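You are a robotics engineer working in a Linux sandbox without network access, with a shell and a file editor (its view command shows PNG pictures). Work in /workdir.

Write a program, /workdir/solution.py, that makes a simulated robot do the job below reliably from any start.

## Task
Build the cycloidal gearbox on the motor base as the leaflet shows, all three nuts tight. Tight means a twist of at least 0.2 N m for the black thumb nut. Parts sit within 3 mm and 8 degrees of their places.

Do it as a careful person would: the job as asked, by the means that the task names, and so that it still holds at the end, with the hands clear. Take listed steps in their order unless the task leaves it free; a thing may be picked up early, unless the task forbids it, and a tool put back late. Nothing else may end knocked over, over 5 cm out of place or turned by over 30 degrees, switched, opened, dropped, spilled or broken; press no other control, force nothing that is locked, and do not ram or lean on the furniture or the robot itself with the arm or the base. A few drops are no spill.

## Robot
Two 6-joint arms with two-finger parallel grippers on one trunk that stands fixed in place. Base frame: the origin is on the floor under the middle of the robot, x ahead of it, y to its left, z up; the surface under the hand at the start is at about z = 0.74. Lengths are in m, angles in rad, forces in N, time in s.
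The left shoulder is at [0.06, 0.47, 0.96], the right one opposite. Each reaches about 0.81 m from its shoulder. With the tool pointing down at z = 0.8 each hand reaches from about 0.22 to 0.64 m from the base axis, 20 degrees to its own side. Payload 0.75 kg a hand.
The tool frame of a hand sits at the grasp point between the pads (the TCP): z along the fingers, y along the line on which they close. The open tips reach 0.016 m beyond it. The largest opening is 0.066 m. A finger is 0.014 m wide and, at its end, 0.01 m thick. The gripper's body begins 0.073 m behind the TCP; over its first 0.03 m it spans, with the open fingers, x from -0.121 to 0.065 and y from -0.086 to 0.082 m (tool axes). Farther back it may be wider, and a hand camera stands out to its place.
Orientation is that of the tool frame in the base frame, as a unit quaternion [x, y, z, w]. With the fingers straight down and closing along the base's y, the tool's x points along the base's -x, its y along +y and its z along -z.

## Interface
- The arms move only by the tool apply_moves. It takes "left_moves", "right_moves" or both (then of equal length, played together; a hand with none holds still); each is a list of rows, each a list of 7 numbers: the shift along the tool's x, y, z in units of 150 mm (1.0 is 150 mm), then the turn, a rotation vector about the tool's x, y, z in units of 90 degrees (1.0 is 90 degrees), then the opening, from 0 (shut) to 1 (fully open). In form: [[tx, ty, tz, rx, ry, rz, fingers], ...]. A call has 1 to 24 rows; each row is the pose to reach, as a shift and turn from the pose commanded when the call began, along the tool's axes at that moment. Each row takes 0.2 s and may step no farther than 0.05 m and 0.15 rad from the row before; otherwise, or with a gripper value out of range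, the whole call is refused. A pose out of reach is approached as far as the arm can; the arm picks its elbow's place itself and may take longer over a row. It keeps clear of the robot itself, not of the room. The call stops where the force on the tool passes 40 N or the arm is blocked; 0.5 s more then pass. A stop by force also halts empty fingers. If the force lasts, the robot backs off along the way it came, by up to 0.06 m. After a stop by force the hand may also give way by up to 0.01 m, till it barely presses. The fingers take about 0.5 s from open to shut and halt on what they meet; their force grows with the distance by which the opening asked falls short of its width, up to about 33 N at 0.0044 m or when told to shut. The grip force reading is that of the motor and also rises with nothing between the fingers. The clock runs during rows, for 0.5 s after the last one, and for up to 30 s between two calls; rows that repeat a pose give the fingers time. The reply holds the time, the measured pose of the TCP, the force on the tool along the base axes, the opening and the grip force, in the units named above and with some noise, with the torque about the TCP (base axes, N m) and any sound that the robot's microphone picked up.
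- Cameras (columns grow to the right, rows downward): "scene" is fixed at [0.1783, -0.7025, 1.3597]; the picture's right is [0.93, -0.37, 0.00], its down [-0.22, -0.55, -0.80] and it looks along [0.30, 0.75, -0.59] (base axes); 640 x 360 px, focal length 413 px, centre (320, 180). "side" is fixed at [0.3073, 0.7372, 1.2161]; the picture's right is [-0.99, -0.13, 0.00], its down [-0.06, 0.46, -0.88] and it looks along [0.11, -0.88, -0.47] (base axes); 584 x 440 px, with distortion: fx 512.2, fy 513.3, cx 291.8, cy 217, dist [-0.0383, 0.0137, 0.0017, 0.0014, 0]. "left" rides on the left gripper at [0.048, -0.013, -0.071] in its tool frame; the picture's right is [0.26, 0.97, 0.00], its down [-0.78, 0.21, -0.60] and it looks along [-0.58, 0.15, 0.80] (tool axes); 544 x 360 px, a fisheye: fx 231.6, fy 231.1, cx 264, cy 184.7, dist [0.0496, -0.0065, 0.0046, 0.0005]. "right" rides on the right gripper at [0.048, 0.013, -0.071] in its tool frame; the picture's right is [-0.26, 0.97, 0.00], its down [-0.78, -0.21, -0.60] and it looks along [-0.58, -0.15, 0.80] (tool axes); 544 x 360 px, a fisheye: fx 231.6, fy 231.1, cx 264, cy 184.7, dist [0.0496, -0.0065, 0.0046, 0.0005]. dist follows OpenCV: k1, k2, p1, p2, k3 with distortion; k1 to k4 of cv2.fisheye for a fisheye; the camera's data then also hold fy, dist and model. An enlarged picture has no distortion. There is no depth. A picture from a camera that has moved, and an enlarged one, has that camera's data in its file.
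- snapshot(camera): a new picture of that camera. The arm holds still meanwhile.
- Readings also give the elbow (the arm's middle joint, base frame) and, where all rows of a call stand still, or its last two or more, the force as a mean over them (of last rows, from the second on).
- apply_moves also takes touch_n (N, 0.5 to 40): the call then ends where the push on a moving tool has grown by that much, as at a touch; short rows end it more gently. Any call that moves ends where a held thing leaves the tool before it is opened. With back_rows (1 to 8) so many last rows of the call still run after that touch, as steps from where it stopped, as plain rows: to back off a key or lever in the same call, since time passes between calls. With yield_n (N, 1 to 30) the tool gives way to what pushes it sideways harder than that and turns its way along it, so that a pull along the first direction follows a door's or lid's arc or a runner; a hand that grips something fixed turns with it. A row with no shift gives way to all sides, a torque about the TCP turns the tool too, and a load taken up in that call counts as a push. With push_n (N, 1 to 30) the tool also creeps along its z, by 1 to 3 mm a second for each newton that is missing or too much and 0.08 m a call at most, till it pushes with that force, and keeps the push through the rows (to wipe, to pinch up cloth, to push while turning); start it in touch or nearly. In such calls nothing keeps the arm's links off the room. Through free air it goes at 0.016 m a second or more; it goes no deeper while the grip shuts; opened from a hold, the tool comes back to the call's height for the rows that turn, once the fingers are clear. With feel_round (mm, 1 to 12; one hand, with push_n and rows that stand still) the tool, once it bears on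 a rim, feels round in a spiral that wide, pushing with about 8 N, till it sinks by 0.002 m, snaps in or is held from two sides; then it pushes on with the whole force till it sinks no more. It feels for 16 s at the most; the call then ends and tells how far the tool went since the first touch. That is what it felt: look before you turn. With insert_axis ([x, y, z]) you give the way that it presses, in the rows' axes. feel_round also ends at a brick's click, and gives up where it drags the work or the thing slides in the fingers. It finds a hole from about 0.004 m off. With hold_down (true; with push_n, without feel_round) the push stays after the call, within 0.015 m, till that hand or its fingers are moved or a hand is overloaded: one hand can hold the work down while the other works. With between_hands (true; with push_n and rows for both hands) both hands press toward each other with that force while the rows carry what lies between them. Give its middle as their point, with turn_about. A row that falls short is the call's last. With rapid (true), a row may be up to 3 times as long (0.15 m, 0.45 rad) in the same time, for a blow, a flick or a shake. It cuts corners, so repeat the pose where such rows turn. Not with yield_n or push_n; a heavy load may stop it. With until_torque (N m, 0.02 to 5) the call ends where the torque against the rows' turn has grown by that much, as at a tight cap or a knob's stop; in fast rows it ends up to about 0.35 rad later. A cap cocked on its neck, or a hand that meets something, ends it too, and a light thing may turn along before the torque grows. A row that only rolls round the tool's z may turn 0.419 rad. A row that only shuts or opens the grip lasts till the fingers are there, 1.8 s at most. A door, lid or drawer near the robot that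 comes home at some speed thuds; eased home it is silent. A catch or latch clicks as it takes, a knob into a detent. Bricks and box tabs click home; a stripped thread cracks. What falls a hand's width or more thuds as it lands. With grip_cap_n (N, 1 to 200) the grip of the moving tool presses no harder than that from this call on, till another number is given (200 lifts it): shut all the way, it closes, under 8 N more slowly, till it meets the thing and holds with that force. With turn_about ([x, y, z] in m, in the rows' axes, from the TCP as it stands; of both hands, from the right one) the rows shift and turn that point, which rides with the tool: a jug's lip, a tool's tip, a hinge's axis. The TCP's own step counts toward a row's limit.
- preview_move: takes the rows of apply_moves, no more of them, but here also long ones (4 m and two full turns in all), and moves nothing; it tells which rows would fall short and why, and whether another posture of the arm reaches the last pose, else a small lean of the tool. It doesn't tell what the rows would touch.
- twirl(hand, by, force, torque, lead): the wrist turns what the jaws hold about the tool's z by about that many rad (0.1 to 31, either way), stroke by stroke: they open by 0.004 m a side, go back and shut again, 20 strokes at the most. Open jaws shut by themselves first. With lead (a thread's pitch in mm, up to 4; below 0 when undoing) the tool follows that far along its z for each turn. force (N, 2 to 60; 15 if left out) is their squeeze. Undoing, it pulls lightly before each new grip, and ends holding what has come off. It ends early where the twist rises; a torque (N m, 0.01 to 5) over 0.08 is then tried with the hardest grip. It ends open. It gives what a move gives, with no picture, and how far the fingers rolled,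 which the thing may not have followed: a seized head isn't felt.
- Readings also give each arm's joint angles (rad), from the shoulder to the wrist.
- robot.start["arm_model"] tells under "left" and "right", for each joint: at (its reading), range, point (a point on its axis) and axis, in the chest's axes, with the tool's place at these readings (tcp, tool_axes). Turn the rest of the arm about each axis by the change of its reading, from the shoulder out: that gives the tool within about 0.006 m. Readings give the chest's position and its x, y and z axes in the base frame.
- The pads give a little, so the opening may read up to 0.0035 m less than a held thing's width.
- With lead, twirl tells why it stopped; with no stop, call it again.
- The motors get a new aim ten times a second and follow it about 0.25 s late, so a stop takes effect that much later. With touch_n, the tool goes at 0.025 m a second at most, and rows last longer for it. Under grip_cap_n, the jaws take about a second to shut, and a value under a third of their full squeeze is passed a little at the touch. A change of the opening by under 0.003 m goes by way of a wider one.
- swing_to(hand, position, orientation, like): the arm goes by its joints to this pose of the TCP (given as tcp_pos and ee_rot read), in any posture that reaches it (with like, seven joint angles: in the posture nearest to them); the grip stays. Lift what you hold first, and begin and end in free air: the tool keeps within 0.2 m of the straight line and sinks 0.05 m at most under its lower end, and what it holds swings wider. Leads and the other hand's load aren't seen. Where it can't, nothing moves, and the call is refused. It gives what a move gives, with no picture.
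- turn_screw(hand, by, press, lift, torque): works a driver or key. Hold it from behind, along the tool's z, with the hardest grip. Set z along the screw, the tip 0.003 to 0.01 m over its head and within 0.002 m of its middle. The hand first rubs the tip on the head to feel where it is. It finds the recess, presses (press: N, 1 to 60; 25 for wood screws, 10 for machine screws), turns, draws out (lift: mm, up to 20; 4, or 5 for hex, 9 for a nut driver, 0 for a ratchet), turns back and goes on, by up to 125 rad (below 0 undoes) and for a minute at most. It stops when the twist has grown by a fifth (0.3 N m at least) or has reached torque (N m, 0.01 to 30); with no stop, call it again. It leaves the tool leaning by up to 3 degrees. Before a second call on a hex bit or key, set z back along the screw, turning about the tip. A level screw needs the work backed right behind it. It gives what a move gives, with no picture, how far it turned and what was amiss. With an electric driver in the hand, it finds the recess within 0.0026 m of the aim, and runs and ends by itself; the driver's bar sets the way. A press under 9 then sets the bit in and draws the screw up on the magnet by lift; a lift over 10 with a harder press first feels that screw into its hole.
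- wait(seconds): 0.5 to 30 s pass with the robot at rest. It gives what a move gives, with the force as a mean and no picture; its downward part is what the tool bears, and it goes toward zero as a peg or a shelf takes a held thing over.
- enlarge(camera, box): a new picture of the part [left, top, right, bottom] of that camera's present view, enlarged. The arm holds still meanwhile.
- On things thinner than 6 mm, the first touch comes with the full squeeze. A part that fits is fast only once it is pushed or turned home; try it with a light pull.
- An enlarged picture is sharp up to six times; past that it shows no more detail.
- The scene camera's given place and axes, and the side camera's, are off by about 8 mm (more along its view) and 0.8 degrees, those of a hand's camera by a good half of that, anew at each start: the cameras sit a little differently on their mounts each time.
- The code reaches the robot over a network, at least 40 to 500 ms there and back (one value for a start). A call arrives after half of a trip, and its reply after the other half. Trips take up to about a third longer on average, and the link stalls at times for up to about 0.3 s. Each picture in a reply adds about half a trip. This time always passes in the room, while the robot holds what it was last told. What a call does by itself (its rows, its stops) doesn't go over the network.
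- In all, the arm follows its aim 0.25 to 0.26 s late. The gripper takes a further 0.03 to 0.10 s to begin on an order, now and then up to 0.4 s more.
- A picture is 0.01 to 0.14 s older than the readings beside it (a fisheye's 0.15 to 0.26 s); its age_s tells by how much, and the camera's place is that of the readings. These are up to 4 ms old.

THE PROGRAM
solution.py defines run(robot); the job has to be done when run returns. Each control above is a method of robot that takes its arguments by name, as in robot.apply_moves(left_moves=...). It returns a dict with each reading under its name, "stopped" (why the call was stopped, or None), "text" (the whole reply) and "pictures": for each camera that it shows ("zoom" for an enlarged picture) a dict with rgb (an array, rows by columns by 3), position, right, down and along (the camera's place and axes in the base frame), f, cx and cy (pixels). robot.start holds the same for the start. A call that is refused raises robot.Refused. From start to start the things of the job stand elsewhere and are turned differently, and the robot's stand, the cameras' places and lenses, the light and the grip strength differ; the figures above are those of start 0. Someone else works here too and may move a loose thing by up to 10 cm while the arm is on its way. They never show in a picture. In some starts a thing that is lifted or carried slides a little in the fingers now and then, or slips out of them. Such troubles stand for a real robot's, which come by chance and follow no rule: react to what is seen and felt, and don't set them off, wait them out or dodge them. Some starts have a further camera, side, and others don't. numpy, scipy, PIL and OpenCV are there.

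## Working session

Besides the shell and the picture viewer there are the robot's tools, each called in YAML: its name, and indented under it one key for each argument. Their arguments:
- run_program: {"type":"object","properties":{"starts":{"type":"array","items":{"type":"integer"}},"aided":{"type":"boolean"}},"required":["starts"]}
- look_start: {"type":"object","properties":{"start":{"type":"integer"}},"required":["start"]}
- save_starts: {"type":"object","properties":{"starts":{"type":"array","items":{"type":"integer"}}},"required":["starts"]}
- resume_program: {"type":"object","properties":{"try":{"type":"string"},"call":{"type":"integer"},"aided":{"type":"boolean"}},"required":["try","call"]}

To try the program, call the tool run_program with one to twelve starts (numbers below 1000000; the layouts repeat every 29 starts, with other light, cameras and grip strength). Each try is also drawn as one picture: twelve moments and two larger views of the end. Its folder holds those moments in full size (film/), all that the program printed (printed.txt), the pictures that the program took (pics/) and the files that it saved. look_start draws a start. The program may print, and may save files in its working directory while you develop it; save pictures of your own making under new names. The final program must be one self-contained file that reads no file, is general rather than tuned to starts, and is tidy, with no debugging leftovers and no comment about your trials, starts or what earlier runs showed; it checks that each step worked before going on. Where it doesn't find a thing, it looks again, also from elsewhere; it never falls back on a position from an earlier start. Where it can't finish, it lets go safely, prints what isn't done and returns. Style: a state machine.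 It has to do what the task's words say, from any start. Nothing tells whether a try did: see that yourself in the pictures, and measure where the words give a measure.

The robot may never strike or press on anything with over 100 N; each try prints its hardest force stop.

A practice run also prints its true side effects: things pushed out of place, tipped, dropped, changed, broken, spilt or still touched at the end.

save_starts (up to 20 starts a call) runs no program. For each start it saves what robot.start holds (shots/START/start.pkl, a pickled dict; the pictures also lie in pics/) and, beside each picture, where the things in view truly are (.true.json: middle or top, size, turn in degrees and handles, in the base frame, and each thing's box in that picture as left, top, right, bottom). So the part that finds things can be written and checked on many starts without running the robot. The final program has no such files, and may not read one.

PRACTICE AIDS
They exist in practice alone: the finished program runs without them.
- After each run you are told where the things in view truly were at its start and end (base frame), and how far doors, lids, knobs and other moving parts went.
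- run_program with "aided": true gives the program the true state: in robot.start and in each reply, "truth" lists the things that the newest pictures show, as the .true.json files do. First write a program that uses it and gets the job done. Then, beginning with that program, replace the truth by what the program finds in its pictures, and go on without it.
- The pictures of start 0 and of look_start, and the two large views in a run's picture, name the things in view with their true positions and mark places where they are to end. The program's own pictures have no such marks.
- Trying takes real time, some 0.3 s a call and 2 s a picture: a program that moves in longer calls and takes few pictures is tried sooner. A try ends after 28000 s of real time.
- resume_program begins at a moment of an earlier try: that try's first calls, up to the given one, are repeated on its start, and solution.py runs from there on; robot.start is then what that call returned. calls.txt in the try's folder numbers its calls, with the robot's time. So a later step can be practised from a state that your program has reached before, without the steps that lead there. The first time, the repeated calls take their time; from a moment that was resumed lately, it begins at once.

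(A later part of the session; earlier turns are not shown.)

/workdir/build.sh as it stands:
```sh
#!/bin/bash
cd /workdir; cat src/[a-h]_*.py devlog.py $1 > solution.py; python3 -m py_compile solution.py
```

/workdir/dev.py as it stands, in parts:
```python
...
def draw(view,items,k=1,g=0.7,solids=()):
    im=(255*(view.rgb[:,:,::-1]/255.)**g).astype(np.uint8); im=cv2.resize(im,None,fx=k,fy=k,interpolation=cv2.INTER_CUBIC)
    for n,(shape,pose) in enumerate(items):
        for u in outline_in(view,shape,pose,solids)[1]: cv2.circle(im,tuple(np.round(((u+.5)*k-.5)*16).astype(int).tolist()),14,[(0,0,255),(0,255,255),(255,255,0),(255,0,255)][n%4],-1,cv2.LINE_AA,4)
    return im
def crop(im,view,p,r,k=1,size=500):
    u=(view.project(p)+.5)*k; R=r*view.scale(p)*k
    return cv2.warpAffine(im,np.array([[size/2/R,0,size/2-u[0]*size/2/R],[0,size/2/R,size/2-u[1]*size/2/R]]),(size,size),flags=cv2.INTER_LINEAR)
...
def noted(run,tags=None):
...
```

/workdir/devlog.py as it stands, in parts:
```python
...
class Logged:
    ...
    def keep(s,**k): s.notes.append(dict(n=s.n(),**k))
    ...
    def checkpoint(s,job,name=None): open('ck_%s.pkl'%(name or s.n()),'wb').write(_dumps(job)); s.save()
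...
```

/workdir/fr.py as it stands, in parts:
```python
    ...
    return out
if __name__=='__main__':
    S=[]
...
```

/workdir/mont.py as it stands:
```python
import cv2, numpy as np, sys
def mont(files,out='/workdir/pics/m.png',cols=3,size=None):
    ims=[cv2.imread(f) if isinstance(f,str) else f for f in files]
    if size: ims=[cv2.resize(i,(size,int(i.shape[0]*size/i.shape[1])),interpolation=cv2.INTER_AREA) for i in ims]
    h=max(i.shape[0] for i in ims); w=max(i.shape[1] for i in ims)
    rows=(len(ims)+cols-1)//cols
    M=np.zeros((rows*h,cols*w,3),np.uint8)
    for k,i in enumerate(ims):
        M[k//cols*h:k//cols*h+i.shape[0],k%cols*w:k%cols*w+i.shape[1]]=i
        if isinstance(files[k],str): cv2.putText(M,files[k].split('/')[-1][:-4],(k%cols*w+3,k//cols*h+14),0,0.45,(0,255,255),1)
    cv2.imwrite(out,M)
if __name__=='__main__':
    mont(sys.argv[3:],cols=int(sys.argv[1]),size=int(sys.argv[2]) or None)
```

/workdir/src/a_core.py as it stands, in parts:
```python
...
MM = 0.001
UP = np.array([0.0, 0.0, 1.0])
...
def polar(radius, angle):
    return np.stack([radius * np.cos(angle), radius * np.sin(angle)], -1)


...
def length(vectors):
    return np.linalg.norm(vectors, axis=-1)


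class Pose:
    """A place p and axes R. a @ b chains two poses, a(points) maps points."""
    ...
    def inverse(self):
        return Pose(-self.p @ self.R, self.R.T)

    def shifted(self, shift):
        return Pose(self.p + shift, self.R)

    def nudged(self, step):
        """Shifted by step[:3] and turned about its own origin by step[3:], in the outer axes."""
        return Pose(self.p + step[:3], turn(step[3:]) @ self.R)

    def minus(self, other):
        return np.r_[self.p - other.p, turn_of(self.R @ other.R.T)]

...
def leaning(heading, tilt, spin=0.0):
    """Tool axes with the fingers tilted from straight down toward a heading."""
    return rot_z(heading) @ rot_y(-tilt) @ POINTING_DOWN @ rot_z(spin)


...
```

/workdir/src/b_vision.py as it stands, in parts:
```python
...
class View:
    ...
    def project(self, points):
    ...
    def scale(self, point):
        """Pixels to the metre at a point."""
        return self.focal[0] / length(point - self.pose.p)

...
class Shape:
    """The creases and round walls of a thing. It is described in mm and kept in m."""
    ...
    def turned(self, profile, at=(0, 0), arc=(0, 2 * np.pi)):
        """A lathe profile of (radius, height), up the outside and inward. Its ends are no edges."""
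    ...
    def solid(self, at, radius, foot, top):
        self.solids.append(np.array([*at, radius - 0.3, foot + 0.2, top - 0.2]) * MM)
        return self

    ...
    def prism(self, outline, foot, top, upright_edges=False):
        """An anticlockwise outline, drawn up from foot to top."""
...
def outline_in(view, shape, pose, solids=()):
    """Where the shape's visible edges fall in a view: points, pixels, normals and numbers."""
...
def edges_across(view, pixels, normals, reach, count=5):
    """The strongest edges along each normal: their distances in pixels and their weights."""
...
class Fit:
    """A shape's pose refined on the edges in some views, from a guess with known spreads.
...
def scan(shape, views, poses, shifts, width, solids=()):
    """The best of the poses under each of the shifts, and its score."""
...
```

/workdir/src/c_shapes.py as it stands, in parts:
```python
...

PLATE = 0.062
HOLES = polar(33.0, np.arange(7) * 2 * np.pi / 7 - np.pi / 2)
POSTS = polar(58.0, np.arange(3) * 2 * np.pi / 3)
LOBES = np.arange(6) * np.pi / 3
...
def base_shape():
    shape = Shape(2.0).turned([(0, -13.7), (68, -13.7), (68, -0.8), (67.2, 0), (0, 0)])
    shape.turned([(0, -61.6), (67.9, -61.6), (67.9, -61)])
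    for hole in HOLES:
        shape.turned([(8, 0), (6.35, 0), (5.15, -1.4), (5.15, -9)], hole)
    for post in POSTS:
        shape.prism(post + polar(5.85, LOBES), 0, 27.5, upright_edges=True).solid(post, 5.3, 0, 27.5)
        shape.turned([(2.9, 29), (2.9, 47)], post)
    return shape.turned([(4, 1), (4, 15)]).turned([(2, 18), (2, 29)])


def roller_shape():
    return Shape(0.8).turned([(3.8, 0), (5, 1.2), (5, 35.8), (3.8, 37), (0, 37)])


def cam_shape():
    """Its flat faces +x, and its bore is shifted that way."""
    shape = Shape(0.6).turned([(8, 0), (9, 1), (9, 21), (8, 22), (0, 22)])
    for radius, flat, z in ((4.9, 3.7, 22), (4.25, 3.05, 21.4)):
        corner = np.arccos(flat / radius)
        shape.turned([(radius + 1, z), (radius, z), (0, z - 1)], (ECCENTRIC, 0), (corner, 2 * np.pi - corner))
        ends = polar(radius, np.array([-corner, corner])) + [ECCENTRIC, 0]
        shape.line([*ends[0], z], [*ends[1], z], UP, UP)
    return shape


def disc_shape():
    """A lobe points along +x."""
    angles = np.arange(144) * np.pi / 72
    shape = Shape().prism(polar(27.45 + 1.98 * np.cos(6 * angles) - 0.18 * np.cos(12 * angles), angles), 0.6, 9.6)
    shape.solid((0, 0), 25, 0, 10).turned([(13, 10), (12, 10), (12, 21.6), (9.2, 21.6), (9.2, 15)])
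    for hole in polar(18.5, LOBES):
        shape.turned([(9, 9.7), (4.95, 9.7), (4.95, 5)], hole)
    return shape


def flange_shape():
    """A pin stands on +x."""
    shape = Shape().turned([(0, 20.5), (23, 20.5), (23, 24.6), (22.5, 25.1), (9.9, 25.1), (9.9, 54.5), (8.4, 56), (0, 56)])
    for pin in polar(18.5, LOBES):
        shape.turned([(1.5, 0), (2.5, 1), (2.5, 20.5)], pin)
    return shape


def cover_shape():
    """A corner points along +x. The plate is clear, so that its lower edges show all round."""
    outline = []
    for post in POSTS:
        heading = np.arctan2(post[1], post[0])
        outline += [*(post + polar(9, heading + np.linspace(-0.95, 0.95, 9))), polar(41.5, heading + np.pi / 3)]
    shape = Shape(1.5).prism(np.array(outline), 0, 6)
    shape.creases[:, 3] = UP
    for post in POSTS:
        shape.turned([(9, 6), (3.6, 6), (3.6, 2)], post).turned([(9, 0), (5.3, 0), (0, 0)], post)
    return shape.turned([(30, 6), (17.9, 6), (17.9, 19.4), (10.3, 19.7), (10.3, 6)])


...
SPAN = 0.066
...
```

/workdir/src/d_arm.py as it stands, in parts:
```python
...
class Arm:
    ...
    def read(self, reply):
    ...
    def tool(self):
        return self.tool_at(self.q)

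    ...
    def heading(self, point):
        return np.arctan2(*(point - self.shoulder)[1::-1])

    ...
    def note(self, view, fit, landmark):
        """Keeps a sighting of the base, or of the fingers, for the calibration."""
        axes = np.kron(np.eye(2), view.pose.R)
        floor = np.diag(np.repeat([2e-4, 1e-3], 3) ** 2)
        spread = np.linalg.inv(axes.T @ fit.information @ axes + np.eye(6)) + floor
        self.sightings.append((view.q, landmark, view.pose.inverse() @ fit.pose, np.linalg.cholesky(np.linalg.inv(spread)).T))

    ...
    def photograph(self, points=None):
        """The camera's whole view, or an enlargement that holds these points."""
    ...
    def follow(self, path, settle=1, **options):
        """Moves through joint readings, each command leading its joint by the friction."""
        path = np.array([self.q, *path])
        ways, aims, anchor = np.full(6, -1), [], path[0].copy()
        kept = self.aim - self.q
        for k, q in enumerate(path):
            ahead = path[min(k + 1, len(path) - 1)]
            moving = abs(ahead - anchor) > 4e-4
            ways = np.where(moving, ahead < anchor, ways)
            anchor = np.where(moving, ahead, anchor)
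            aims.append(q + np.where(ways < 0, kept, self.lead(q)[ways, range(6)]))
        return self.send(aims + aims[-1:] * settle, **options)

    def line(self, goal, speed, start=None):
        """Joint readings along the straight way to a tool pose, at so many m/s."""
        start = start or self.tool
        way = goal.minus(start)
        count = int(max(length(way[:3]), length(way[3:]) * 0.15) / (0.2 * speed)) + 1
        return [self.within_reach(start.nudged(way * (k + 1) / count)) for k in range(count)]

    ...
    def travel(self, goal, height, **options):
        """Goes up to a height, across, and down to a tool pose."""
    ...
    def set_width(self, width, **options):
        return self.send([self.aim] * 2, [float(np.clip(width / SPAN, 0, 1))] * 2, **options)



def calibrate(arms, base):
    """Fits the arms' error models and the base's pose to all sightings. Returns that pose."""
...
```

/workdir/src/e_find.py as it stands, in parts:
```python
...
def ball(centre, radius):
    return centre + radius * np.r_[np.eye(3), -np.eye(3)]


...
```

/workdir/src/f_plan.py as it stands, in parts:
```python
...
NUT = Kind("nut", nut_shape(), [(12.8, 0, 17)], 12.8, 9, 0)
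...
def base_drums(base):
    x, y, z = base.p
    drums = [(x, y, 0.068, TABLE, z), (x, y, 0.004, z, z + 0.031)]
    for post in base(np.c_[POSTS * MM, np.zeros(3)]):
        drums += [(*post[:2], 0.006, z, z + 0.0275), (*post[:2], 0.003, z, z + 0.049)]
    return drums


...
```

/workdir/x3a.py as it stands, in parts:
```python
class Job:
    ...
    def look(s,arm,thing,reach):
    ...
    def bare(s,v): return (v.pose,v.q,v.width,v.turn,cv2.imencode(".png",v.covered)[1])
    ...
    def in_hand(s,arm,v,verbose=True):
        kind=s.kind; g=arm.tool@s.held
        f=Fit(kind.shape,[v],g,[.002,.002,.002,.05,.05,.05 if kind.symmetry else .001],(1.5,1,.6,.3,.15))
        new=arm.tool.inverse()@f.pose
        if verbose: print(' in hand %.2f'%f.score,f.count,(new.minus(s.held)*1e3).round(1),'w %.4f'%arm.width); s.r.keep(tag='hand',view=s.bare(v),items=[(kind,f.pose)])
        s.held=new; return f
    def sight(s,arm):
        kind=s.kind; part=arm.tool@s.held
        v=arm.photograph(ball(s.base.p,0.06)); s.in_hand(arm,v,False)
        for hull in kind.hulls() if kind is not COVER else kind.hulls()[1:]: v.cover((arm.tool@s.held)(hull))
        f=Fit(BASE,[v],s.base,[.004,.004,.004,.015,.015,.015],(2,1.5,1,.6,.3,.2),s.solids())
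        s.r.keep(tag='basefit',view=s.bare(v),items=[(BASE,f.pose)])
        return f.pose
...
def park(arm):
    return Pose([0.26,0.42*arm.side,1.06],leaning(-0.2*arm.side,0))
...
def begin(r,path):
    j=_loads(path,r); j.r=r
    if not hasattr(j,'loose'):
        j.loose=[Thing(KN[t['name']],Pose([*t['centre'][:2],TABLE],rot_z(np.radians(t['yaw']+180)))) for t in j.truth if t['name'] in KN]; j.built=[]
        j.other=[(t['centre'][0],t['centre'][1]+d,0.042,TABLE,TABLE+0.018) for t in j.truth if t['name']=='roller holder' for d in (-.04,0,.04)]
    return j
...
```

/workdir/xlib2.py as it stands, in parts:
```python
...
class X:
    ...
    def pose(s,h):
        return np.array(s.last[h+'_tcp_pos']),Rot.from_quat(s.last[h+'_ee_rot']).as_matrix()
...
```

View /tmp/a.png

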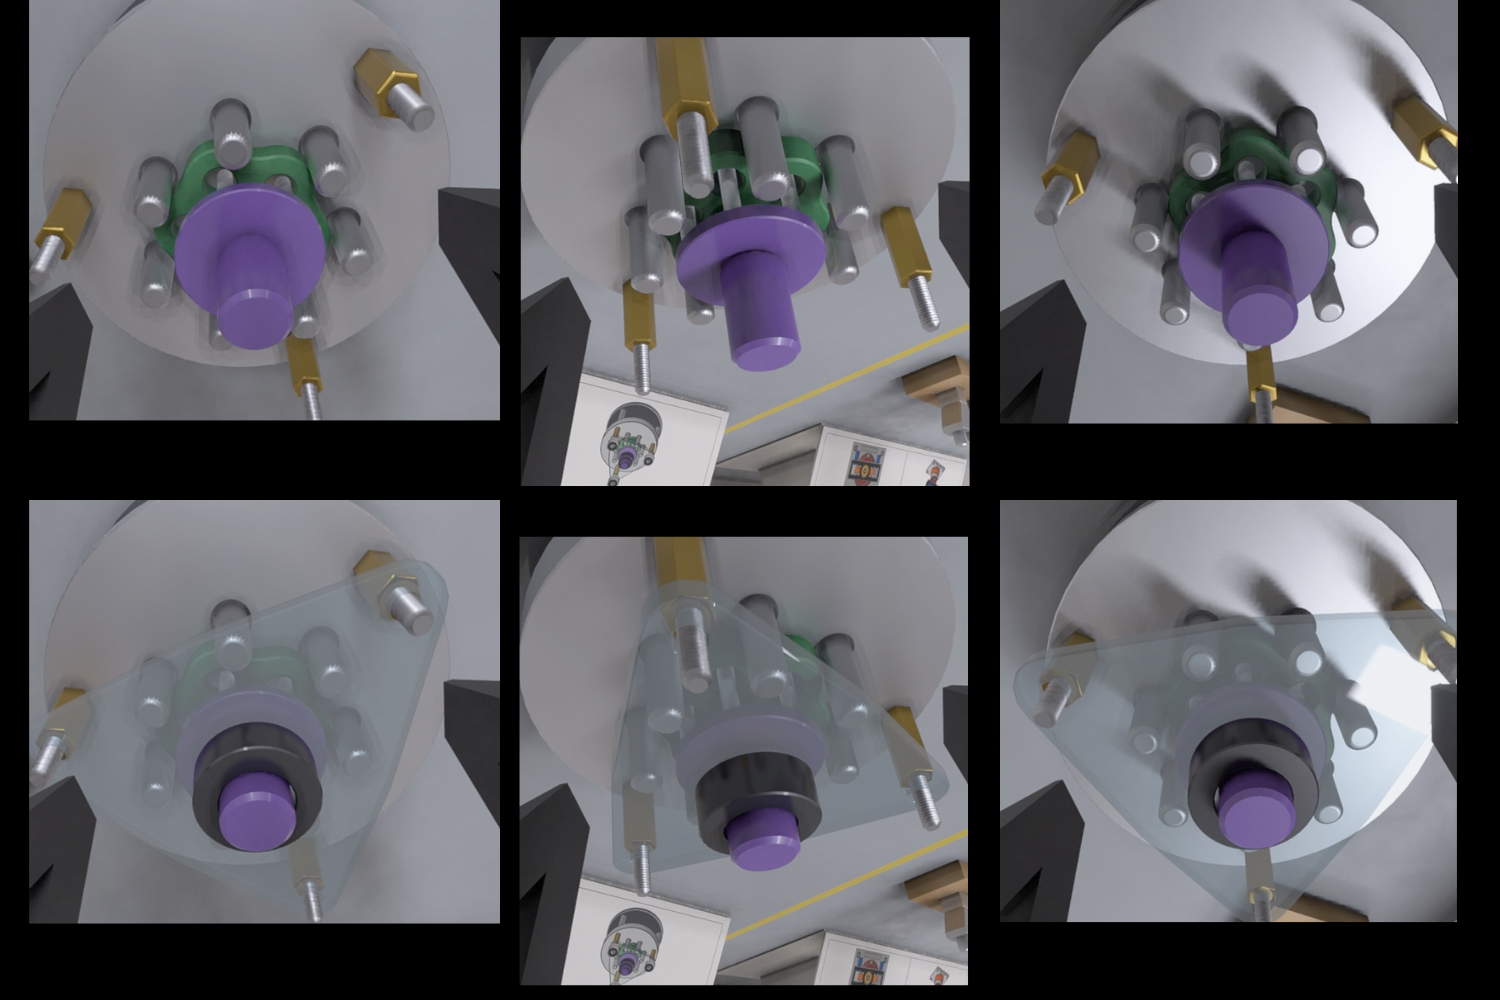

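```bash
cd /workdir && cat > h9.py <<'E'
from dev import *
import sys
P=dict(pr=68,pt=13.7,pch=.8,hc=6.35,hb=5.15,hd=1.4,post=58,hex=5.85,hh=27.5,sr=2.9,sz=46,st=47,str=2.2,shr=4,pil=2,pilt=31,pilr=1.2,
 rr=5,rt=26,rtr=3.8,rz=24.8,
 cr=9,cz=21,ctr=8,ct=22,cb1=4.9,cf1=3.7,cb2=4.25,cf2=3.05,cbz=21.4,
 d0=27.45,d1=1.98,d2=-.18,dz0=.6,dz=9.6,dhr=12,dhz=21.6,dbr=9.2,dho=18.5,dhh=4.95,dhzz=9.7,
 fz0=22.5,fr=23,fz1=26.6,fr2=22.5,fz2=27.1,fs=9.9,fz3=56.5,fs2=8.4,ft=58,fp=2.5,
 vz0=28,vz1=34,vc=9,vm=41.5,vr=17.9,vt=47.4,vb=10.3,vbt=47.7,vh=3.6)
def shapes(P,tag):
    g=type('g',(),P); S=[]
    posts=polar(g.post,np.arange(3)*2*np.pi/3)
    s=Shape(2.0).turned([(0,-g.pt),(g.pr,-g.pt),(g.pr,-g.pch),(g.pr-.8,0),(0,0)])
    for h in HOLES: s.turned([(8,0),(g.hc,0),(5.15,-1.4)],h)
    for p in posts:
        s.prism(p+polar(g.hex,LOBES),0,g.hh,True).solid(p,5.3,0,27.5).turned([(g.sr,35 if tag=='cover' else 29),(g.sr,g.sz),(g.str,g.st),(0,g.st)],p)
    if tag!='cover':
        for h in HOLES: s.turned([(g.rr,0),(g.rr,g.rz),(g.rtr,g.rt),(0,g.rt)],h)
    s.spacing=1.0
    if tag in('rollers','disc'):
        s.turned([(g.pil,23),(g.pil,g.pilt-.8),(g.pilr,g.pilt),(0,g.pilt)])
        s.turned([(g.cr,1),(g.cr,g.cz),(g.ctr,g.ct),(0,g.ct)],(0,-2))
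        for radius,flat,z in((g.cb1,g.cf1,g.ct),(g.cb2,g.cf2,g.cbz)):
            c=np.arccos(flat/radius); s.turned([(radius+1,z),(radius,z),(0,z-1)],(0,0),(np.pi/2+c,2.5*np.pi-c)); e=polar(radius,np.pi/2+np.array([-c,c])); s.line([*e[0],z],[*e[1],z],UP,UP)
    if tag in('disc','flange'):
        a=np.arange(144)*np.pi/72; o=np.array([0,-2.])
        s.prism(o+polar(g.d0+g.d1*np.cos(6*a)+g.d2*np.cos(12*a),a+.02),g.dz0,g.dz).solid(o,25,0,10).turned([(13,10),(g.dhr,10),(g.dhr,g.dhz),(g.dbr,g.dhz),(9.2,15)],o)
        for h in polar(g.dho,LOBES+.02): s.turned([(9,9.7),(g.dhh,g.dhzz),(4.95,5)],o+h)
    if tag in('flange','cover'):
        s.turned([(0,22.5),(g.fr,g.fz0),(g.fr,g.fz1),(g.fr2,g.fz2),(g.fs,g.fz2),(g.fs,g.fz3),(g.fs2,g.ft),(0,g.ft)])
    if tag=='cover':
        out=[]
        for p in posts:
            h=np.arctan2(p[1],p[0]); out+=[*(p+polar(g.vc,h+np.linspace(-.95,.95,9))),polar(g.vm,h+np.pi/3)]
        n=len(s.creases); s.prism(np.array(out),g.vz0,g.vz1); s.creases[n:,3]=UP
        s.turned([(30,34),(g.vr,g.vz1),(g.vr,g.vt),(g.vb,g.vbt),(10.3,34)])
    return s
def pts(s,eye,numbers):
    points=s.creases[:,0]
    for x,y,radius,foot,top in s.walls:
        toward=eye[:2]-[x,y]; count=max(1,int((top-foot)/MM/s.spacing)); hs=foot+(np.arange(count)+.5)/count*(top-foot)
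        for sign in(1,-1):
            an=np.arctan2(toward[1],toward[0])+sign*np.arccos(min(radius/length(toward),1)); points=np.r_[points,np.c_[np.tile([x,y]+polar(radius,an),(count,1)),hs]]
    return points[numbers] if numbers.max()<len(points) else None,len(points)
if __name__=='__main__':
  V=noted(17,('rollers','disc'))+noted(18,('flange','cover')); K=list(P); P={k:v+.0137 for k,v in P.items()}; P0=dict(P)
  for v in V: v.b=v.note['items'][0][1]
  for width in (1,.7,.5,.35,.25,.2,.15,.15):
    S={t:shapes(P,t) for t in('rollers','disc','flange','cover')}
    D={t:[shapes({**P,k:P[k]+1e-4},t) for k in K] for t in S}
    R=[]
    for v in V:
        t=v.note['tag']; v.b=Fit(S[t],[v],v.b,[.004]*3+[.02]*3,(2,1.5,1) if width==1 else (width,)).pose
        p,u,nr,num=outline_in(v,S[t],v.b); sg=max(.6,width*MM*v.scale(v.b.p)); pl,w=edges_across(v,u,nr,int(3*sg)+2)
        sh=np.stack([((v.project(p+1e-5*a)-u)*nr).sum(1)/1e-5 for a in np.eye(3)],1); J=np.c_[sh,np.cross(p-v.b.p,sh)]
        eye=v.b.inverse()(v.pose.p); p0,n0=pts(S[t],eye,num); G=[]
        for d in D[t]:
            p1,n1=pts(d,eye,num); G.append(((p1-p0)@v.b.R.T*sh).sum(1)/1e-4 if n1==n0 else np.zeros(len(p)))
        R.append((J,np.array(G).T,pl,w,sg))
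    x=np.zeros(len(K)); ys=[np.zeros(6) for v in V]; dr=np.array([P[k]-P0[k] for k in K])
    for it in range(15):
        H=np.eye(len(K))/1.5**2; g=-dr/1.5**2; back=[]
        for (J,G,pl,w,sg),y in zip(R,ys):
            b=w*np.exp(-.5*((pl-(J@y+G@x)[:,None])/sg)**2); b/=b.sum(1,keepdims=True)+.1; W=b.sum(1)/(2*sg)**2; m=(b*pl).sum(1)/(2*sg)**2
            A=np.linalg.inv((J.T*W)@J+np.eye(6)*1e3); B=(J.T*W)@G
            H+=(G.T*W)@G-B.T@A@B; g+=G.T@m-B.T@A@(J.T@m); back.append((A,B,J.T@m))
        x=np.linalg.solve(H,g); ys=[A@(m-B@x) for A,B,m in back]
    for v,y in zip(V,ys): v.b=v.b.nudged(y)
    P={k:P[k]+d for k,d in zip(K,x)}
  sd=np.sqrt(np.diag(np.linalg.inv(H)))
  print('; '.join('%s %.1f>%.2f±%.2f'%(k,P0[k],P[k],s) for k,s in zip(K,sd)))
  pickle.dump(P,open('P9.pkl','wb'))
  mont([crop(draw(v,[(shapes(P,v.note['tag']),v.b)],2),v,v.b(UP*.02),.055,2,750) for v in (V[2],V[7],V[13],V[19])],'/tmp/a.png',2)
E
time python3 h9.py
```

```text
pr 68.0>68.32±0.01; pt 13.7>10.48±0.19; pch 0.8>9.69±0.16; hc 6.4>6.39±0.01; hb 5.2>5.16±1.50; hd 1.4>1.41±1.50; post 58.0>58.07±0.01; hex 5.9>5.92±0.01; hh 27.5>27.54±0.03; sr 2.9>2.92±0.01; sz 46.0>44.07±0.04; st 47.0>45.43±0.04; str 2.2>2.90±0.02; shr 4.0>4.01±1.50; pil 2.0>2.36±0.02; pilt 31.0>30.33±0.06; pilr 1.2>1.34±0.04; rr 5.0>4.96±0.00; rt 26.0>26.99±0.03; rtr 3.8>3.74±0.01; rz 24.8>25.67±0.03; cr 9.0>8.85±0.02; cz 21.0>20.70±0.07; ctr 8.0>8.95±0.02; ct 22.0>20.92±0.04; cb1 4.9>4.80±0.04; cf1 3.7>3.06±0.08; cb2 4.3>5.26±0.02; cf2 3.1>3.39±0.04; cbz 21.4>22.02±0.04; d0 27.5>27.40±0.01; d1 2.0>1.96±0.02; d2 -0.2>-0.25±0.02; dz0 0.6>1.06±0.06; dz 9.6>9.70±0.03; dhr 12.0>11.83±0.02; dhz 21.6>21.84±0.03; dbr 9.2>9.33±0.02; dho 18.5>18.51±1.50; dhh 5.0>4.96±1.50; dhzz 9.7>9.71±1.50; fz0 22.5>22.71±0.05; fr 23.0>23.04±0.02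; fz1 26.6>26.70±0.04; fr2 22.5>22.96±0.01; fz2 27.1>26.57±0.03; fs 9.9>9.96±0.01; fz3 56.5>56.50±0.04; fs2 8.4>8.50±0.02; ft 58.0>58.07±0.03; fp 2.5>2.51±1.50; vz0 28.0>29.20±0.03; vz1 34.0>34.19±0.03; vc 9.0>9.69±0.02; vm 41.5>41.87±0.02; vr 17.9>17.66±0.01; vt 47.4>47.56±0.04; vb 10.3>10.83±0.03; vbt 47.7>48.16±0.06; vh 3.6>3.61±1.50
real	1m20.387s
user	1m24.488s
sys	0m0.724s
```

View /tmp/a.png

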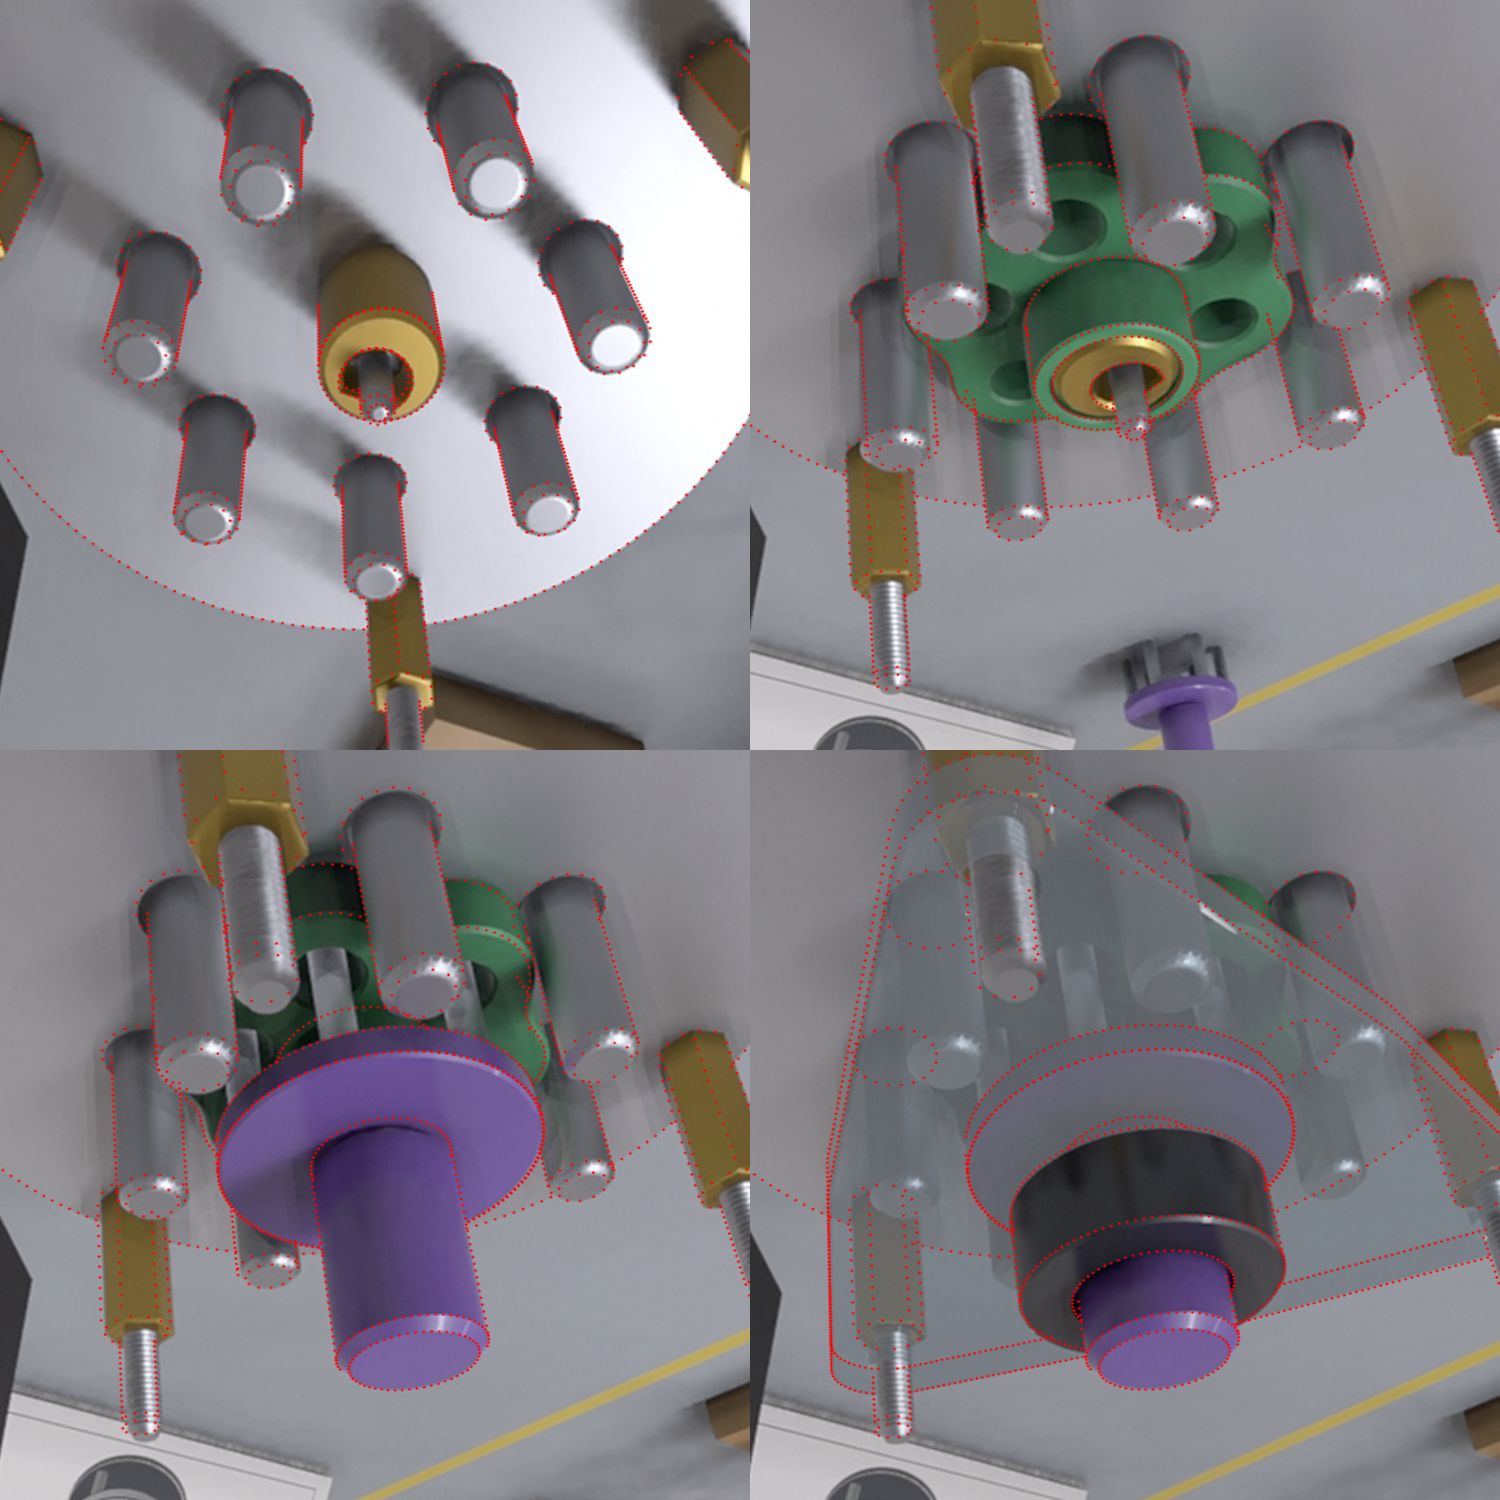

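```bash
cd /workdir && python3 - <<'E'
import re
s=open('src/c_shapes.py').read()
s=s.replace("PLATE = 0.062","PLATE = 0.064")
s=s.replace("(0, -13.7), (68, -13.7), (68, -0.8), (67.2, 0)","(0, -13.7), (68.2, -13.7), (68.2, -0.6), (67.6, 0)").replace("[(0, -61.6), (67.9, -61.6), (67.9, -61)]","[(0, -63.6), (68, -63.6), (68, -63)]")
s=s.replace("polar(5.85, LOBES)","polar(5.9, LOBES)").replace("shape.turned([(2.9, 29), (2.9, 47)], post)","shape.turned([(2.9, 29), (2.9, 45)], post)")
s=s.replace("turned([(2, 18), (2, 29)])","turned([(2.3, 18), (2.3, 29)])")
s=s.replace("[(3.8, 0), (5, 1.2), (5, 35.8), (3.8, 37), (0, 37)]","[(3.75, 0), (4.97, 1.3), (4.97, 35.7), (3.75, 37), (0, 37)]")
s=s.replace("(8, 0), (9, 1), (9, 21), (8, 22), (0, 22)","(8, 0), (8.9, 1), (8.9, 20.9), (7.9, 22), (0, 22)").replace("((4.9, 3.7, 22), (4.25, 3.05, 21.4))","((5.25, 3.4, 22),)")
s=s.replace("27.45 + 1.98 * np.cos(6 * angles) - 0.18 * np.cos(12 * angles), angles), 0.6, 9.6","27.4 + 1.96 * np.cos(6 * angles) - 0.24 * np.cos(12 * angles), angles), 0.7, 9.7").replace("(13, 10), (12, 10), (12, 21.6), (9.2, 21.6), (9.2, 15)","(13, 10), (11.9, 10), (11.9, 21.8), (9.3, 21.8), (9.3, 15)")
s=s.replace("(0, 20.5), (23, 20.5), (23, 24.6), (22.5, 25.1), (9.9, 25.1), (9.9, 54.5), (8.4, 56), (0, 56)","(0, 20.7), (23, 20.7), (23, 24.7), (9.95, 25), (9.95, 54.5), (8.5, 56), (0, 56)")
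s=s.replace("polar(9, heading + np.linspace(-0.95, 0.95, 9))), polar(41.5,","polar(9.7, heading + np.linspace(-0.95, 0.95, 9))), polar(41.9,").replace("(30, 6), (17.9, 6), (17.9, 19.4), (10.3, 19.7), (10.3, 6)","(30, 6), (17.8, 6), (17.8, 19.6), (10.8, 20), (10.8, 6)")
open('src/c_shapes.py','w').write(s)
s=open('src/d_arm.py').read()
s=s.replace("""            ahead = path[min(k + 1, len(path) - 1)]
""","""            ahead = path[max(k, 1)]
""")
open('src/d_arm.py','w').write(s)
s=open('src/f_plan.py').read()
s=s.replace("z + 0.0275), (*post[:2], 0.003, z, z + 0.049)","z + 0.028), (*post[:2], 0.003, z, z + 0.047)")
open('src/f_plan.py','w').write(s)
E
cat x3.py > x3a.py && cat >> x3a.py <<'E'
def rd(a,tag=''):
    r=a.reply; print(tag,'t %.1f'%r['t'],((J.base.inverse()@a.tool).p*1e3).round(1),'q5 %.2f'%a.q[5],'F',r[a.name+'_contact_force'],'T',r[a.name+'_ft_torque'],'w',r[a.name+'_width'],r[a.name+'_gripper_force'],r['stopped'])
def main(r):
    global J
    J=j=begin(r,'/workdir/runs/018_start0/ck_72.pkl')
    j.base=calibrate(j.arms,j.base)
    arm=j.arms[0]; j.arms[1].travel(park(j.arms[1]),0.95)
    t=min([t for t in j.loose if t.kind is NUT],key=lambda t:-t.pose.p[0]); kind=NUT
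    def grip(p,h): 
        ax=leaning(h,0); return Pose(p+UP*(0.008+0.016),ax)
    h=arm.heading(t.pose.p)-0.3
    arm.opening=0.04/SPAN
    arm.travel(grip(t.pose.p,h).shifted(UP*0.03),0.92); j.look(arm,t,0.015)
    goal=grip(t.pose.p,h); arm.follow(arm.line(goal,0.04),settle=2); print(' down miss',(arm.tool.minus(goal)*1e3).round(1))
    arm.set_width(0); j.held=arm.tool.inverse()@t.pose; j.arm=arm; j.kind=NUT; j.loose.remove(t)
    arm.follow(arm.line(arm.tool.shifted(UP*0.04),0.05),settle=2)
    j.in_hand(arm,arm.photograph(ball((arm.tool@j.held)(UP*0.008),0.02))); print('held',j.held.p*1e3,j.held.R[:,2])
    r.checkpoint(j)
    post=np.r_[POSTS[2]*MM,0]
    def at(base,z,hh): 
        ax=leaning(hh,0); return Pose(base(post+UP*z)-ax@j.held.p,ax)
    h=arm.heading(j.base(post))+2.3
    arm.travel(at(j.base,0.060,h),0.95); b=j.sight(arm); rd(arm,'above')
    arm.follow(arm.line(at(b,0.050,h),0.02),settle=2); b=j.sight(arm); rd(arm,'near')
    print('miss',((b.inverse()@arm.tool@j.held).p-post)*1e3); r.checkpoint(j)
    for z in (0.046,0.042,0.038):
        arm.follow(arm.line(at(b,z,h),0.01),settle=2); rd(arm,'z %.0f'%(z*1e3)); print('   nut',((b.inverse()@arm.tool@j.held).p-post)*1e3)
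    b2=j.sight(arm); print('seen',((b2.inverse()@arm.tool@j.held).p-post)*1e3); j.b=b; r.checkpoint(j)
E
./build.sh x3a.py
```

```text
(no output)
```

resume_program:
  try: "runs/018_start0"
  call: 332

```text
start 0: the program ran to its end; ended at 683 s after 18 calls; force stops 1, the hardest at 40 N; side effects: none; picture: runs/019_start0/film.png
truly, at the start (base frame, m): brass cam middle [0.54, 0.023, 0.751], turned -177.0 degrees; steel roller middle [0.558, 0.071, 0.758], turned 154.0 degrees; steel roller middle [0.594, -0.047, 0.758], turned -143.0 degrees; steel roller middle [0.372, 0.137, 0.758], turned 85.0 degrees; steel roller middle [0.263, 0.263, 0.758], turned 33.0 degrees; steel roller middle [0.471, 0.227, 0.758], turned -117.0 degrees; steel roller middle [0.456, 0.162, 0.758], turned 78.0 degrees; steel roller middle [0.307, -0.178, 0.758], turned 161.0 degrees; green lobed disc middle [0.571, 0.144, 0.751], turned 97.0 degrees; purple output flange middle [0.585, 0.218, 0.768], turned 169.0 degrees; clear cover middle [0.553, -0.266, 0.75], turned -169.0 degrees; black thumb nut middle [0.274, -0.278, 0.748], turned -58.0 degrees; black thumb nut middle [0.232, -0.179, 0.748], turned 15.0 degrees; black thumb nut middle [0.407, -0.147, 0.748], turned 166.0 degrees; roller holder middle [0.29, 0.17, 0.749], turned -90.0 degrees; motor base middle [0.405, -0.02, 0.795], turned -90.0 degrees
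truly, at the end (base frame, m): brass cam middle [0.405, -0.022, 0.815], turned -90.0 degrees; steel roller middle [0.431, -0.041, 0.812], turned 134.0 degrees; steel roller middle [0.437, -0.013, 0.812], turned -173.0 degrees; steel roller middle [0.419, 0.009, 0.812], turned 104.0 degrees; steel roller middle [0.391, 0.01, 0.812], turned 83.0 degrees; steel roller middle [0.373, -0.013, 0.812], turned -168.0 degrees; steel roller middle [0.379, -0.041, 0.812], turned 38.0 degrees; steel roller middle [0.405, -0.053, 0.812], turned -148.0 degrees; green lobed disc middle [0.405, -0.022, 0.815], turned 91.0 degrees; purple output flange middle [0.405, -0.02, 0.834], turned 90.0 degrees; clear cover middle [0.399, -0.031, 0.842], turned 150.0 degrees; black thumb nut middle [0.274, -0.278, 0.748], turned -58.0 degrees; black thumb nut middle [0.232, -0.179, 0.748], turned 15.0 degrees; black thumb nut middle [0.349, -0.205, 0.748], turned 165.0 degrees; motor base middle [0.405, -0.02, 0.795], turned -90.0 degrees; roller holder middle [0.29, 0.17, 0.749], turned -90.0 degrees
 look 0.02 160 [ 3.  15.5  0.2 -0.3 -0.2  0. ]
 down miss [ 3.  -2.5 13.3  5.8 -5.2 35.5]
 in hand 0.04 96 [-1.7  2.2 -0.8 21.4 16.4 -0.2] w 0.0000
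held [ 0.0135  6.7937 36.6337] [-0.0236  0.0241 -0.9994]
above t 668.6 [-30.1 -49.1 114.9] q5 -2.38 F [1.4, 1.6, 3.4] T [-0.14, 0.13, -0.02] w 0.0 17.1 None
near t 671.7 [-30.9 -49.4 105.9] q5 -2.38 F [2.5, 3.4, 3.9] T [-0.19, 0.1, 0.03] w 0.0 17.8 None
miss [-0.3132 -5.9628 69.7456]
z 46 t 675.9 [-30.7 -47.8  99.5] q5 -2.38 F [-7.8, -12.8, -0.4] T [-0.19, 0.06, 0.02] w 0.0 18.0 None
   nut [-0.3125 -4.5151 63.3519]
z 42 t 679.3 [-29.8 -47.2  97.6] q5 -2.38 F [-4.6, -6.6, 1.1] T [-0.19, 0.04, 0.01] w 0.0 17.4 None
   nut [ 0.7359 -3.8629 61.3963]
z 38 t 682.9 [-30.3 -46.3  94.4] q5 -2.38 F [-4.3, -7.0, 0.3] T [-0.24, 0.07, 0.07] w 0.0 17.2 None
   nut [ 0.2115 -2.7881 58.1958]
seen [ 0.1871 -5.2924 57.9223]
calls 18 real 43 s
```

```bash
cd /workdir && sed -i 's/key=lambda t:-t.pose.p\[0\]/key=lambda t:t.pose.p[1]/; s/j.look(arm,t,0.015)$/assert j.look(arm,t,0.015).score>0.5/' x3a.py && ./build.sh x3a.py
```

```text
(no output)
```

resume_program:
  try: "runs/018_start0"
  call: 332

```text
start 0: the program ran to its end; ended at 652 s after 4 calls; force stops 0; side effects: none; picture: runs/020_start0/film.png
truly, at the start (base frame, m): brass cam middle [0.54, 0.023, 0.751], turned -177.0 degrees; steel roller middle [0.558, 0.071, 0.758], turned 154.0 degrees; steel roller middle [0.594, -0.047, 0.758], turned -143.0 degrees; steel roller middle [0.372, 0.137, 0.758], turned 85.0 degrees; steel roller middle [0.263, 0.263, 0.758], turned 33.0 degrees; steel roller middle [0.471, 0.227, 0.758], turned -117.0 degrees; steel roller middle [0.456, 0.162, 0.758], turned 78.0 degrees; steel roller middle [0.307, -0.178, 0.758], turned 161.0 degrees; green lobed disc middle [0.571, 0.144, 0.751], turned 97.0 degrees; purple output flange middle [0.585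, 0.218, 0.768], turned 169.0 degrees; clear cover middle [0.553, -0.266, 0.75], turned -169.0 degrees; black thumb nut middle [0.274, -0.278, 0.748], turned -58.0 degrees; black thumb nut middle [0.232, -0.179, 0.748], turned 15.0 degrees; black thumb nut middle [0.407, -0.147, 0.748], turned 166.0 degrees; roller holder middle [0.29, 0.17, 0.749], turned -90.0 degrees; motor base middle [0.405, -0.02, 0.795], turned -90.0 degrees
truly, at the end (base frame, m): steel roller middle [0.431, -0.041, 0.812], turned 134.0 degrees; steel roller middle [0.437, -0.013, 0.812], turned -173.0 degrees; steel roller middle [0.419, 0.009, 0.812], turned 104.0 degrees; steel roller middle [0.391, 0.01, 0.812], turned 83.0 degrees; steel roller middle [0.373, -0.013, 0.812], turned -168.0 degrees; steel roller middle [0.379, -0.041, 0.812], turned 38.0 degrees; steel roller middle [0.405, -0.053, 0.812], turned -148.0 degrees; green lobed disc middle [0.405, -0.022, 0.815], turned 91.0 degrees; purple output flange middle [0.405, -0.02, 0.834], turned 90.0 degrees; clear cover middle [0.399, -0.031, 0.842], turned 150.0 degrees; black thumb nut middle [0.274, -0.361, 0.748], turned -63.0 degrees; black thumb nut middle [0.232, -0.179, 0.748], turned 15.0 degrees; black thumb nut middle [0.407, -0.147, 0.748], turned 166.0 degrees; dial plate middle [0.385, -0.43, 0.745], turned -90.0 degrees; brass collet middle [0.285, -0.49, 0.766], turned -90.0 degrees; motor base middle [0.405, -0.02, 0.795], turned -90.0 degrees
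 look 0.03 160 [ 3.8 16.7  1.  -0.2  0.3  0. ]
Traceback (most recent call last):
  File "solution.py", line 921, in run
    try: main(r)
         ~~~~^^^
  File "solution.py", line 1049, in main
    arm.travel(grip(t.pose.p,h).shifted(UP*0.03),0.92); assert j.look(arm,t,0.015).score>0.5
                                                               ^^^^^^^^^^^^^^^^^^^^^^^^^^^^^
AssertionError

calls 4 real 11 s
```

```bash
cd /workdir && python3 - <<'E'
s=open('x3a.py').read()
s=s.replace("assert j.look(arm,t,0.015).score>0.5","t.pose.p[:2]=[0.274,-0.361]; h=arm.heading(t.pose.p); arm.travel(grip(t.pose.p,h).shifted(UP*0.03),0.82); assert j.look(arm,t,0.015).score>0.5")
open('x3a.py','w').write(s)
E
./build.sh x3a.py
```

```text
(no output)
```

resume_program:
  try: "runs/018_start0"
  call: 332

```text
start 0: the program ran to its end; ended at 680 s after 19 calls; force stops 0; side effects: gear nut0 is still touched; picture: runs/021_start0/film.png
truly, at the start (base frame, m): brass cam middle [0.54, 0.023, 0.751], turned -177.0 degrees; steel roller middle [0.558, 0.071, 0.758], turned 154.0 degrees; steel roller middle [0.594, -0.047, 0.758], turned -143.0 degrees; steel roller middle [0.372, 0.137, 0.758], turned 85.0 degrees; steel roller middle [0.263, 0.263, 0.758], turned 33.0 degrees; steel roller middle [0.471, 0.227, 0.758], turned -117.0 degrees; steel roller middle [0.456, 0.162, 0.758], turned 78.0 degrees; steel roller middle [0.307, -0.178, 0.758], turned 161.0 degrees; green lobed disc middle [0.571, 0.144, 0.751], turned 97.0 degrees; purple output flange middle [0.585, 0.218, 0.768], turned 169.0 degrees; clear cover middle [0.553, -0.266, 0.75], turned -169.0 degrees; black thumb nut middle [0.274, -0.278, 0.748], turned -58.0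 degrees; black thumb nut middle [0.232, -0.179, 0.748], turned 15.0 degrees; black thumb nut middle [0.407, -0.147, 0.748], turned 166.0 degrees; roller holder middle [0.29, 0.17, 0.749], turned -90.0 degrees; motor base middle [0.405, -0.02, 0.795], turned -90.0 degrees
truly, at the end (base frame, m): steel roller middle [0.431, -0.041, 0.812], turned 134.0 degrees; steel roller middle [0.437, -0.013, 0.812], turned -173.0 degrees; steel roller middle [0.419, 0.009, 0.812], turned 104.0 degrees; steel roller middle [0.391, 0.009, 0.812], turned 83.0 degrees; steel roller middle [0.373, -0.013, 0.812], turned -168.0 degrees; steel roller middle [0.379, -0.041, 0.812], turned 38.0 degrees; steel roller middle [0.405, -0.053, 0.812], turned -148.0 degrees; green lobed disc middle [0.405, -0.022, 0.815], turned 91.0 degrees; purple output flange middle [0.405, -0.02, 0.834], turned 90.0 degrees; clear cover middle [0.399, -0.031, 0.842], turned 150.0 degrees; black thumb nut middle [0.376, -0.071, 0.852], turned 94.0 degrees; black thumb nut middle [0.232, -0.179, 0.748], turned 15.0 degrees; black thumb nut middle [0.407, -0.147, 0.748], turned 166.0 degrees; motor base middle [0.405, -0.02, 0.795], turned -90.0 degrees; roller holder middle [0.29, 0.17, 0.749], turned -90.0 degrees; blue lock pin middle [0.281, 0.458, 0.755], turned -90.0 degrees
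 look 0.82 178 [-2.5  0.6  0.2 -5.3  5.8  0. ]
 down miss [ 3.   2.3  0.5  4.7 -8.5  4.1]
 in hand 0.86 132 [-0.4  0.6 -0.1  2.2  3.1 -0. ] w 0.0245
held [ 3.4753 -0.1363 23.8652] [-0.014   0.0026 -0.9999]
above t 672.2 [-32.3 -50.6  83.6] q5 -2.34 F [3.0, 3.6, 3.1] T [-0.19, 0.11, 0.0] w 0.0245 32.8 None
near t 674.3 [-32.1 -51.6  70.8] q5 -2.34 F [4.0, 4.0, 3.1] T [-0.1, 0.17, -0.05] w 0.0245 32.6 None
miss [ 0.4458  0.2284 48.5173]
z 46 t 676.2 [-32.5 -51.2  68.5] q5 -2.34 F [2.2, 4.5, 5.8] T [-0.2, 0.1, 0.03] w 0.0245 32.6 None
   nut [ 0.022   0.6686 46.2414]
z 42 t 678.0 [-32.8 -51.3  64.4] q5 -2.34 F [1.8, 3.0, 4.1] T [-0.21, 0.14, -0.01] w 0.0245 32.8 None
   nut [-0.2896  0.7345 42.1537]
z 38 t 679.8 [-32.7 -51.   62.9] q5 -2.35 F [-0.4, 2.2, 11.2] T [-0.23, 0.31, -0.07] w 0.0245 32.9 None
   nut [-0.2691  1.0648 40.6204]
seen [-0.2625  0.1806 40.3613]
calls 19 real 55 s
```

```bash
cd /workdir && tail -1 runs/021_start0/calls.txt; ls runs/021_start0; cat x3.py > x3a.py && cat >> x3a.py <<'E'
def rd(a,tag=''):
    r=a.reply; print(tag,'t %.1f'%r['t'],((J.b.inverse()@a.tool).p*1e3-post*1e3).round(1),'q5 %.2f'%a.q[5],'F',r[a.name+'_contact_force'],'T',r[a.name+'_ft_torque'],'w',r[a.name+'_width'],r[a.name+'_gripper_force'],r['stopped'])
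post=np.r_[POSTS[2]*MM,0]
def seenut(j,arm):
    v=arm.photograph(ball(j.b(post+UP*0.045),0.025))
    g=scan(NUT.shape,[v],[j.b@Pose(post+UP*0.037)],np.arange(-8,9)[:,None]*UP*0.0005,0.0005)[0]
    f=Fit(NUT.shape,[v],g,[.001,.001,.002,.02,.02,.001],(1,.6,.3,.15)); print('  nut %.2f'%f.score,((j.b.inverse()@f.pose).p-post)*1e3); j.r.keep(tag='nut',view=j.bare(v),items=[(NUT,f.pose)])
def main(r):
    global J
    J=j=begin(r,'/workdir/runs/021_start0/ck_19.pkl'); arm=j.arm
    arm.set_width(0.033); rd(arm,'open'); seenut(j,arm)
    h=arm.heading(j.b(post))
    g=Pose(j.b(post+UP*0.064),leaning(h+1.0,0))
    arm.follow(arm.line(g.shifted(UP*0.015),0.1)+arm.line(g,0.02,g.shifted(UP*0.015)),settle=2); rd(arm,'centred'); seenut(j,arm)
    for k in range(5):
        rep=r.twirl(hand=arm.name,by=12,force=15,torque=0.35,lead=1.0); arm.read(rep); rd(arm,'twirl'); print(rep['text'][-420:]); seenut(j,arm)
        if k==0: print(rep['text'],[x for x in rep])
E
./build.sh x3a.py
```

```text
351 679.9 s enlarge
calls.txt
ck_15.pkl
ck_19.pkl
ck_9.pkl
film
film.png
log.pkl
pics
printed.txt
solution.py
```

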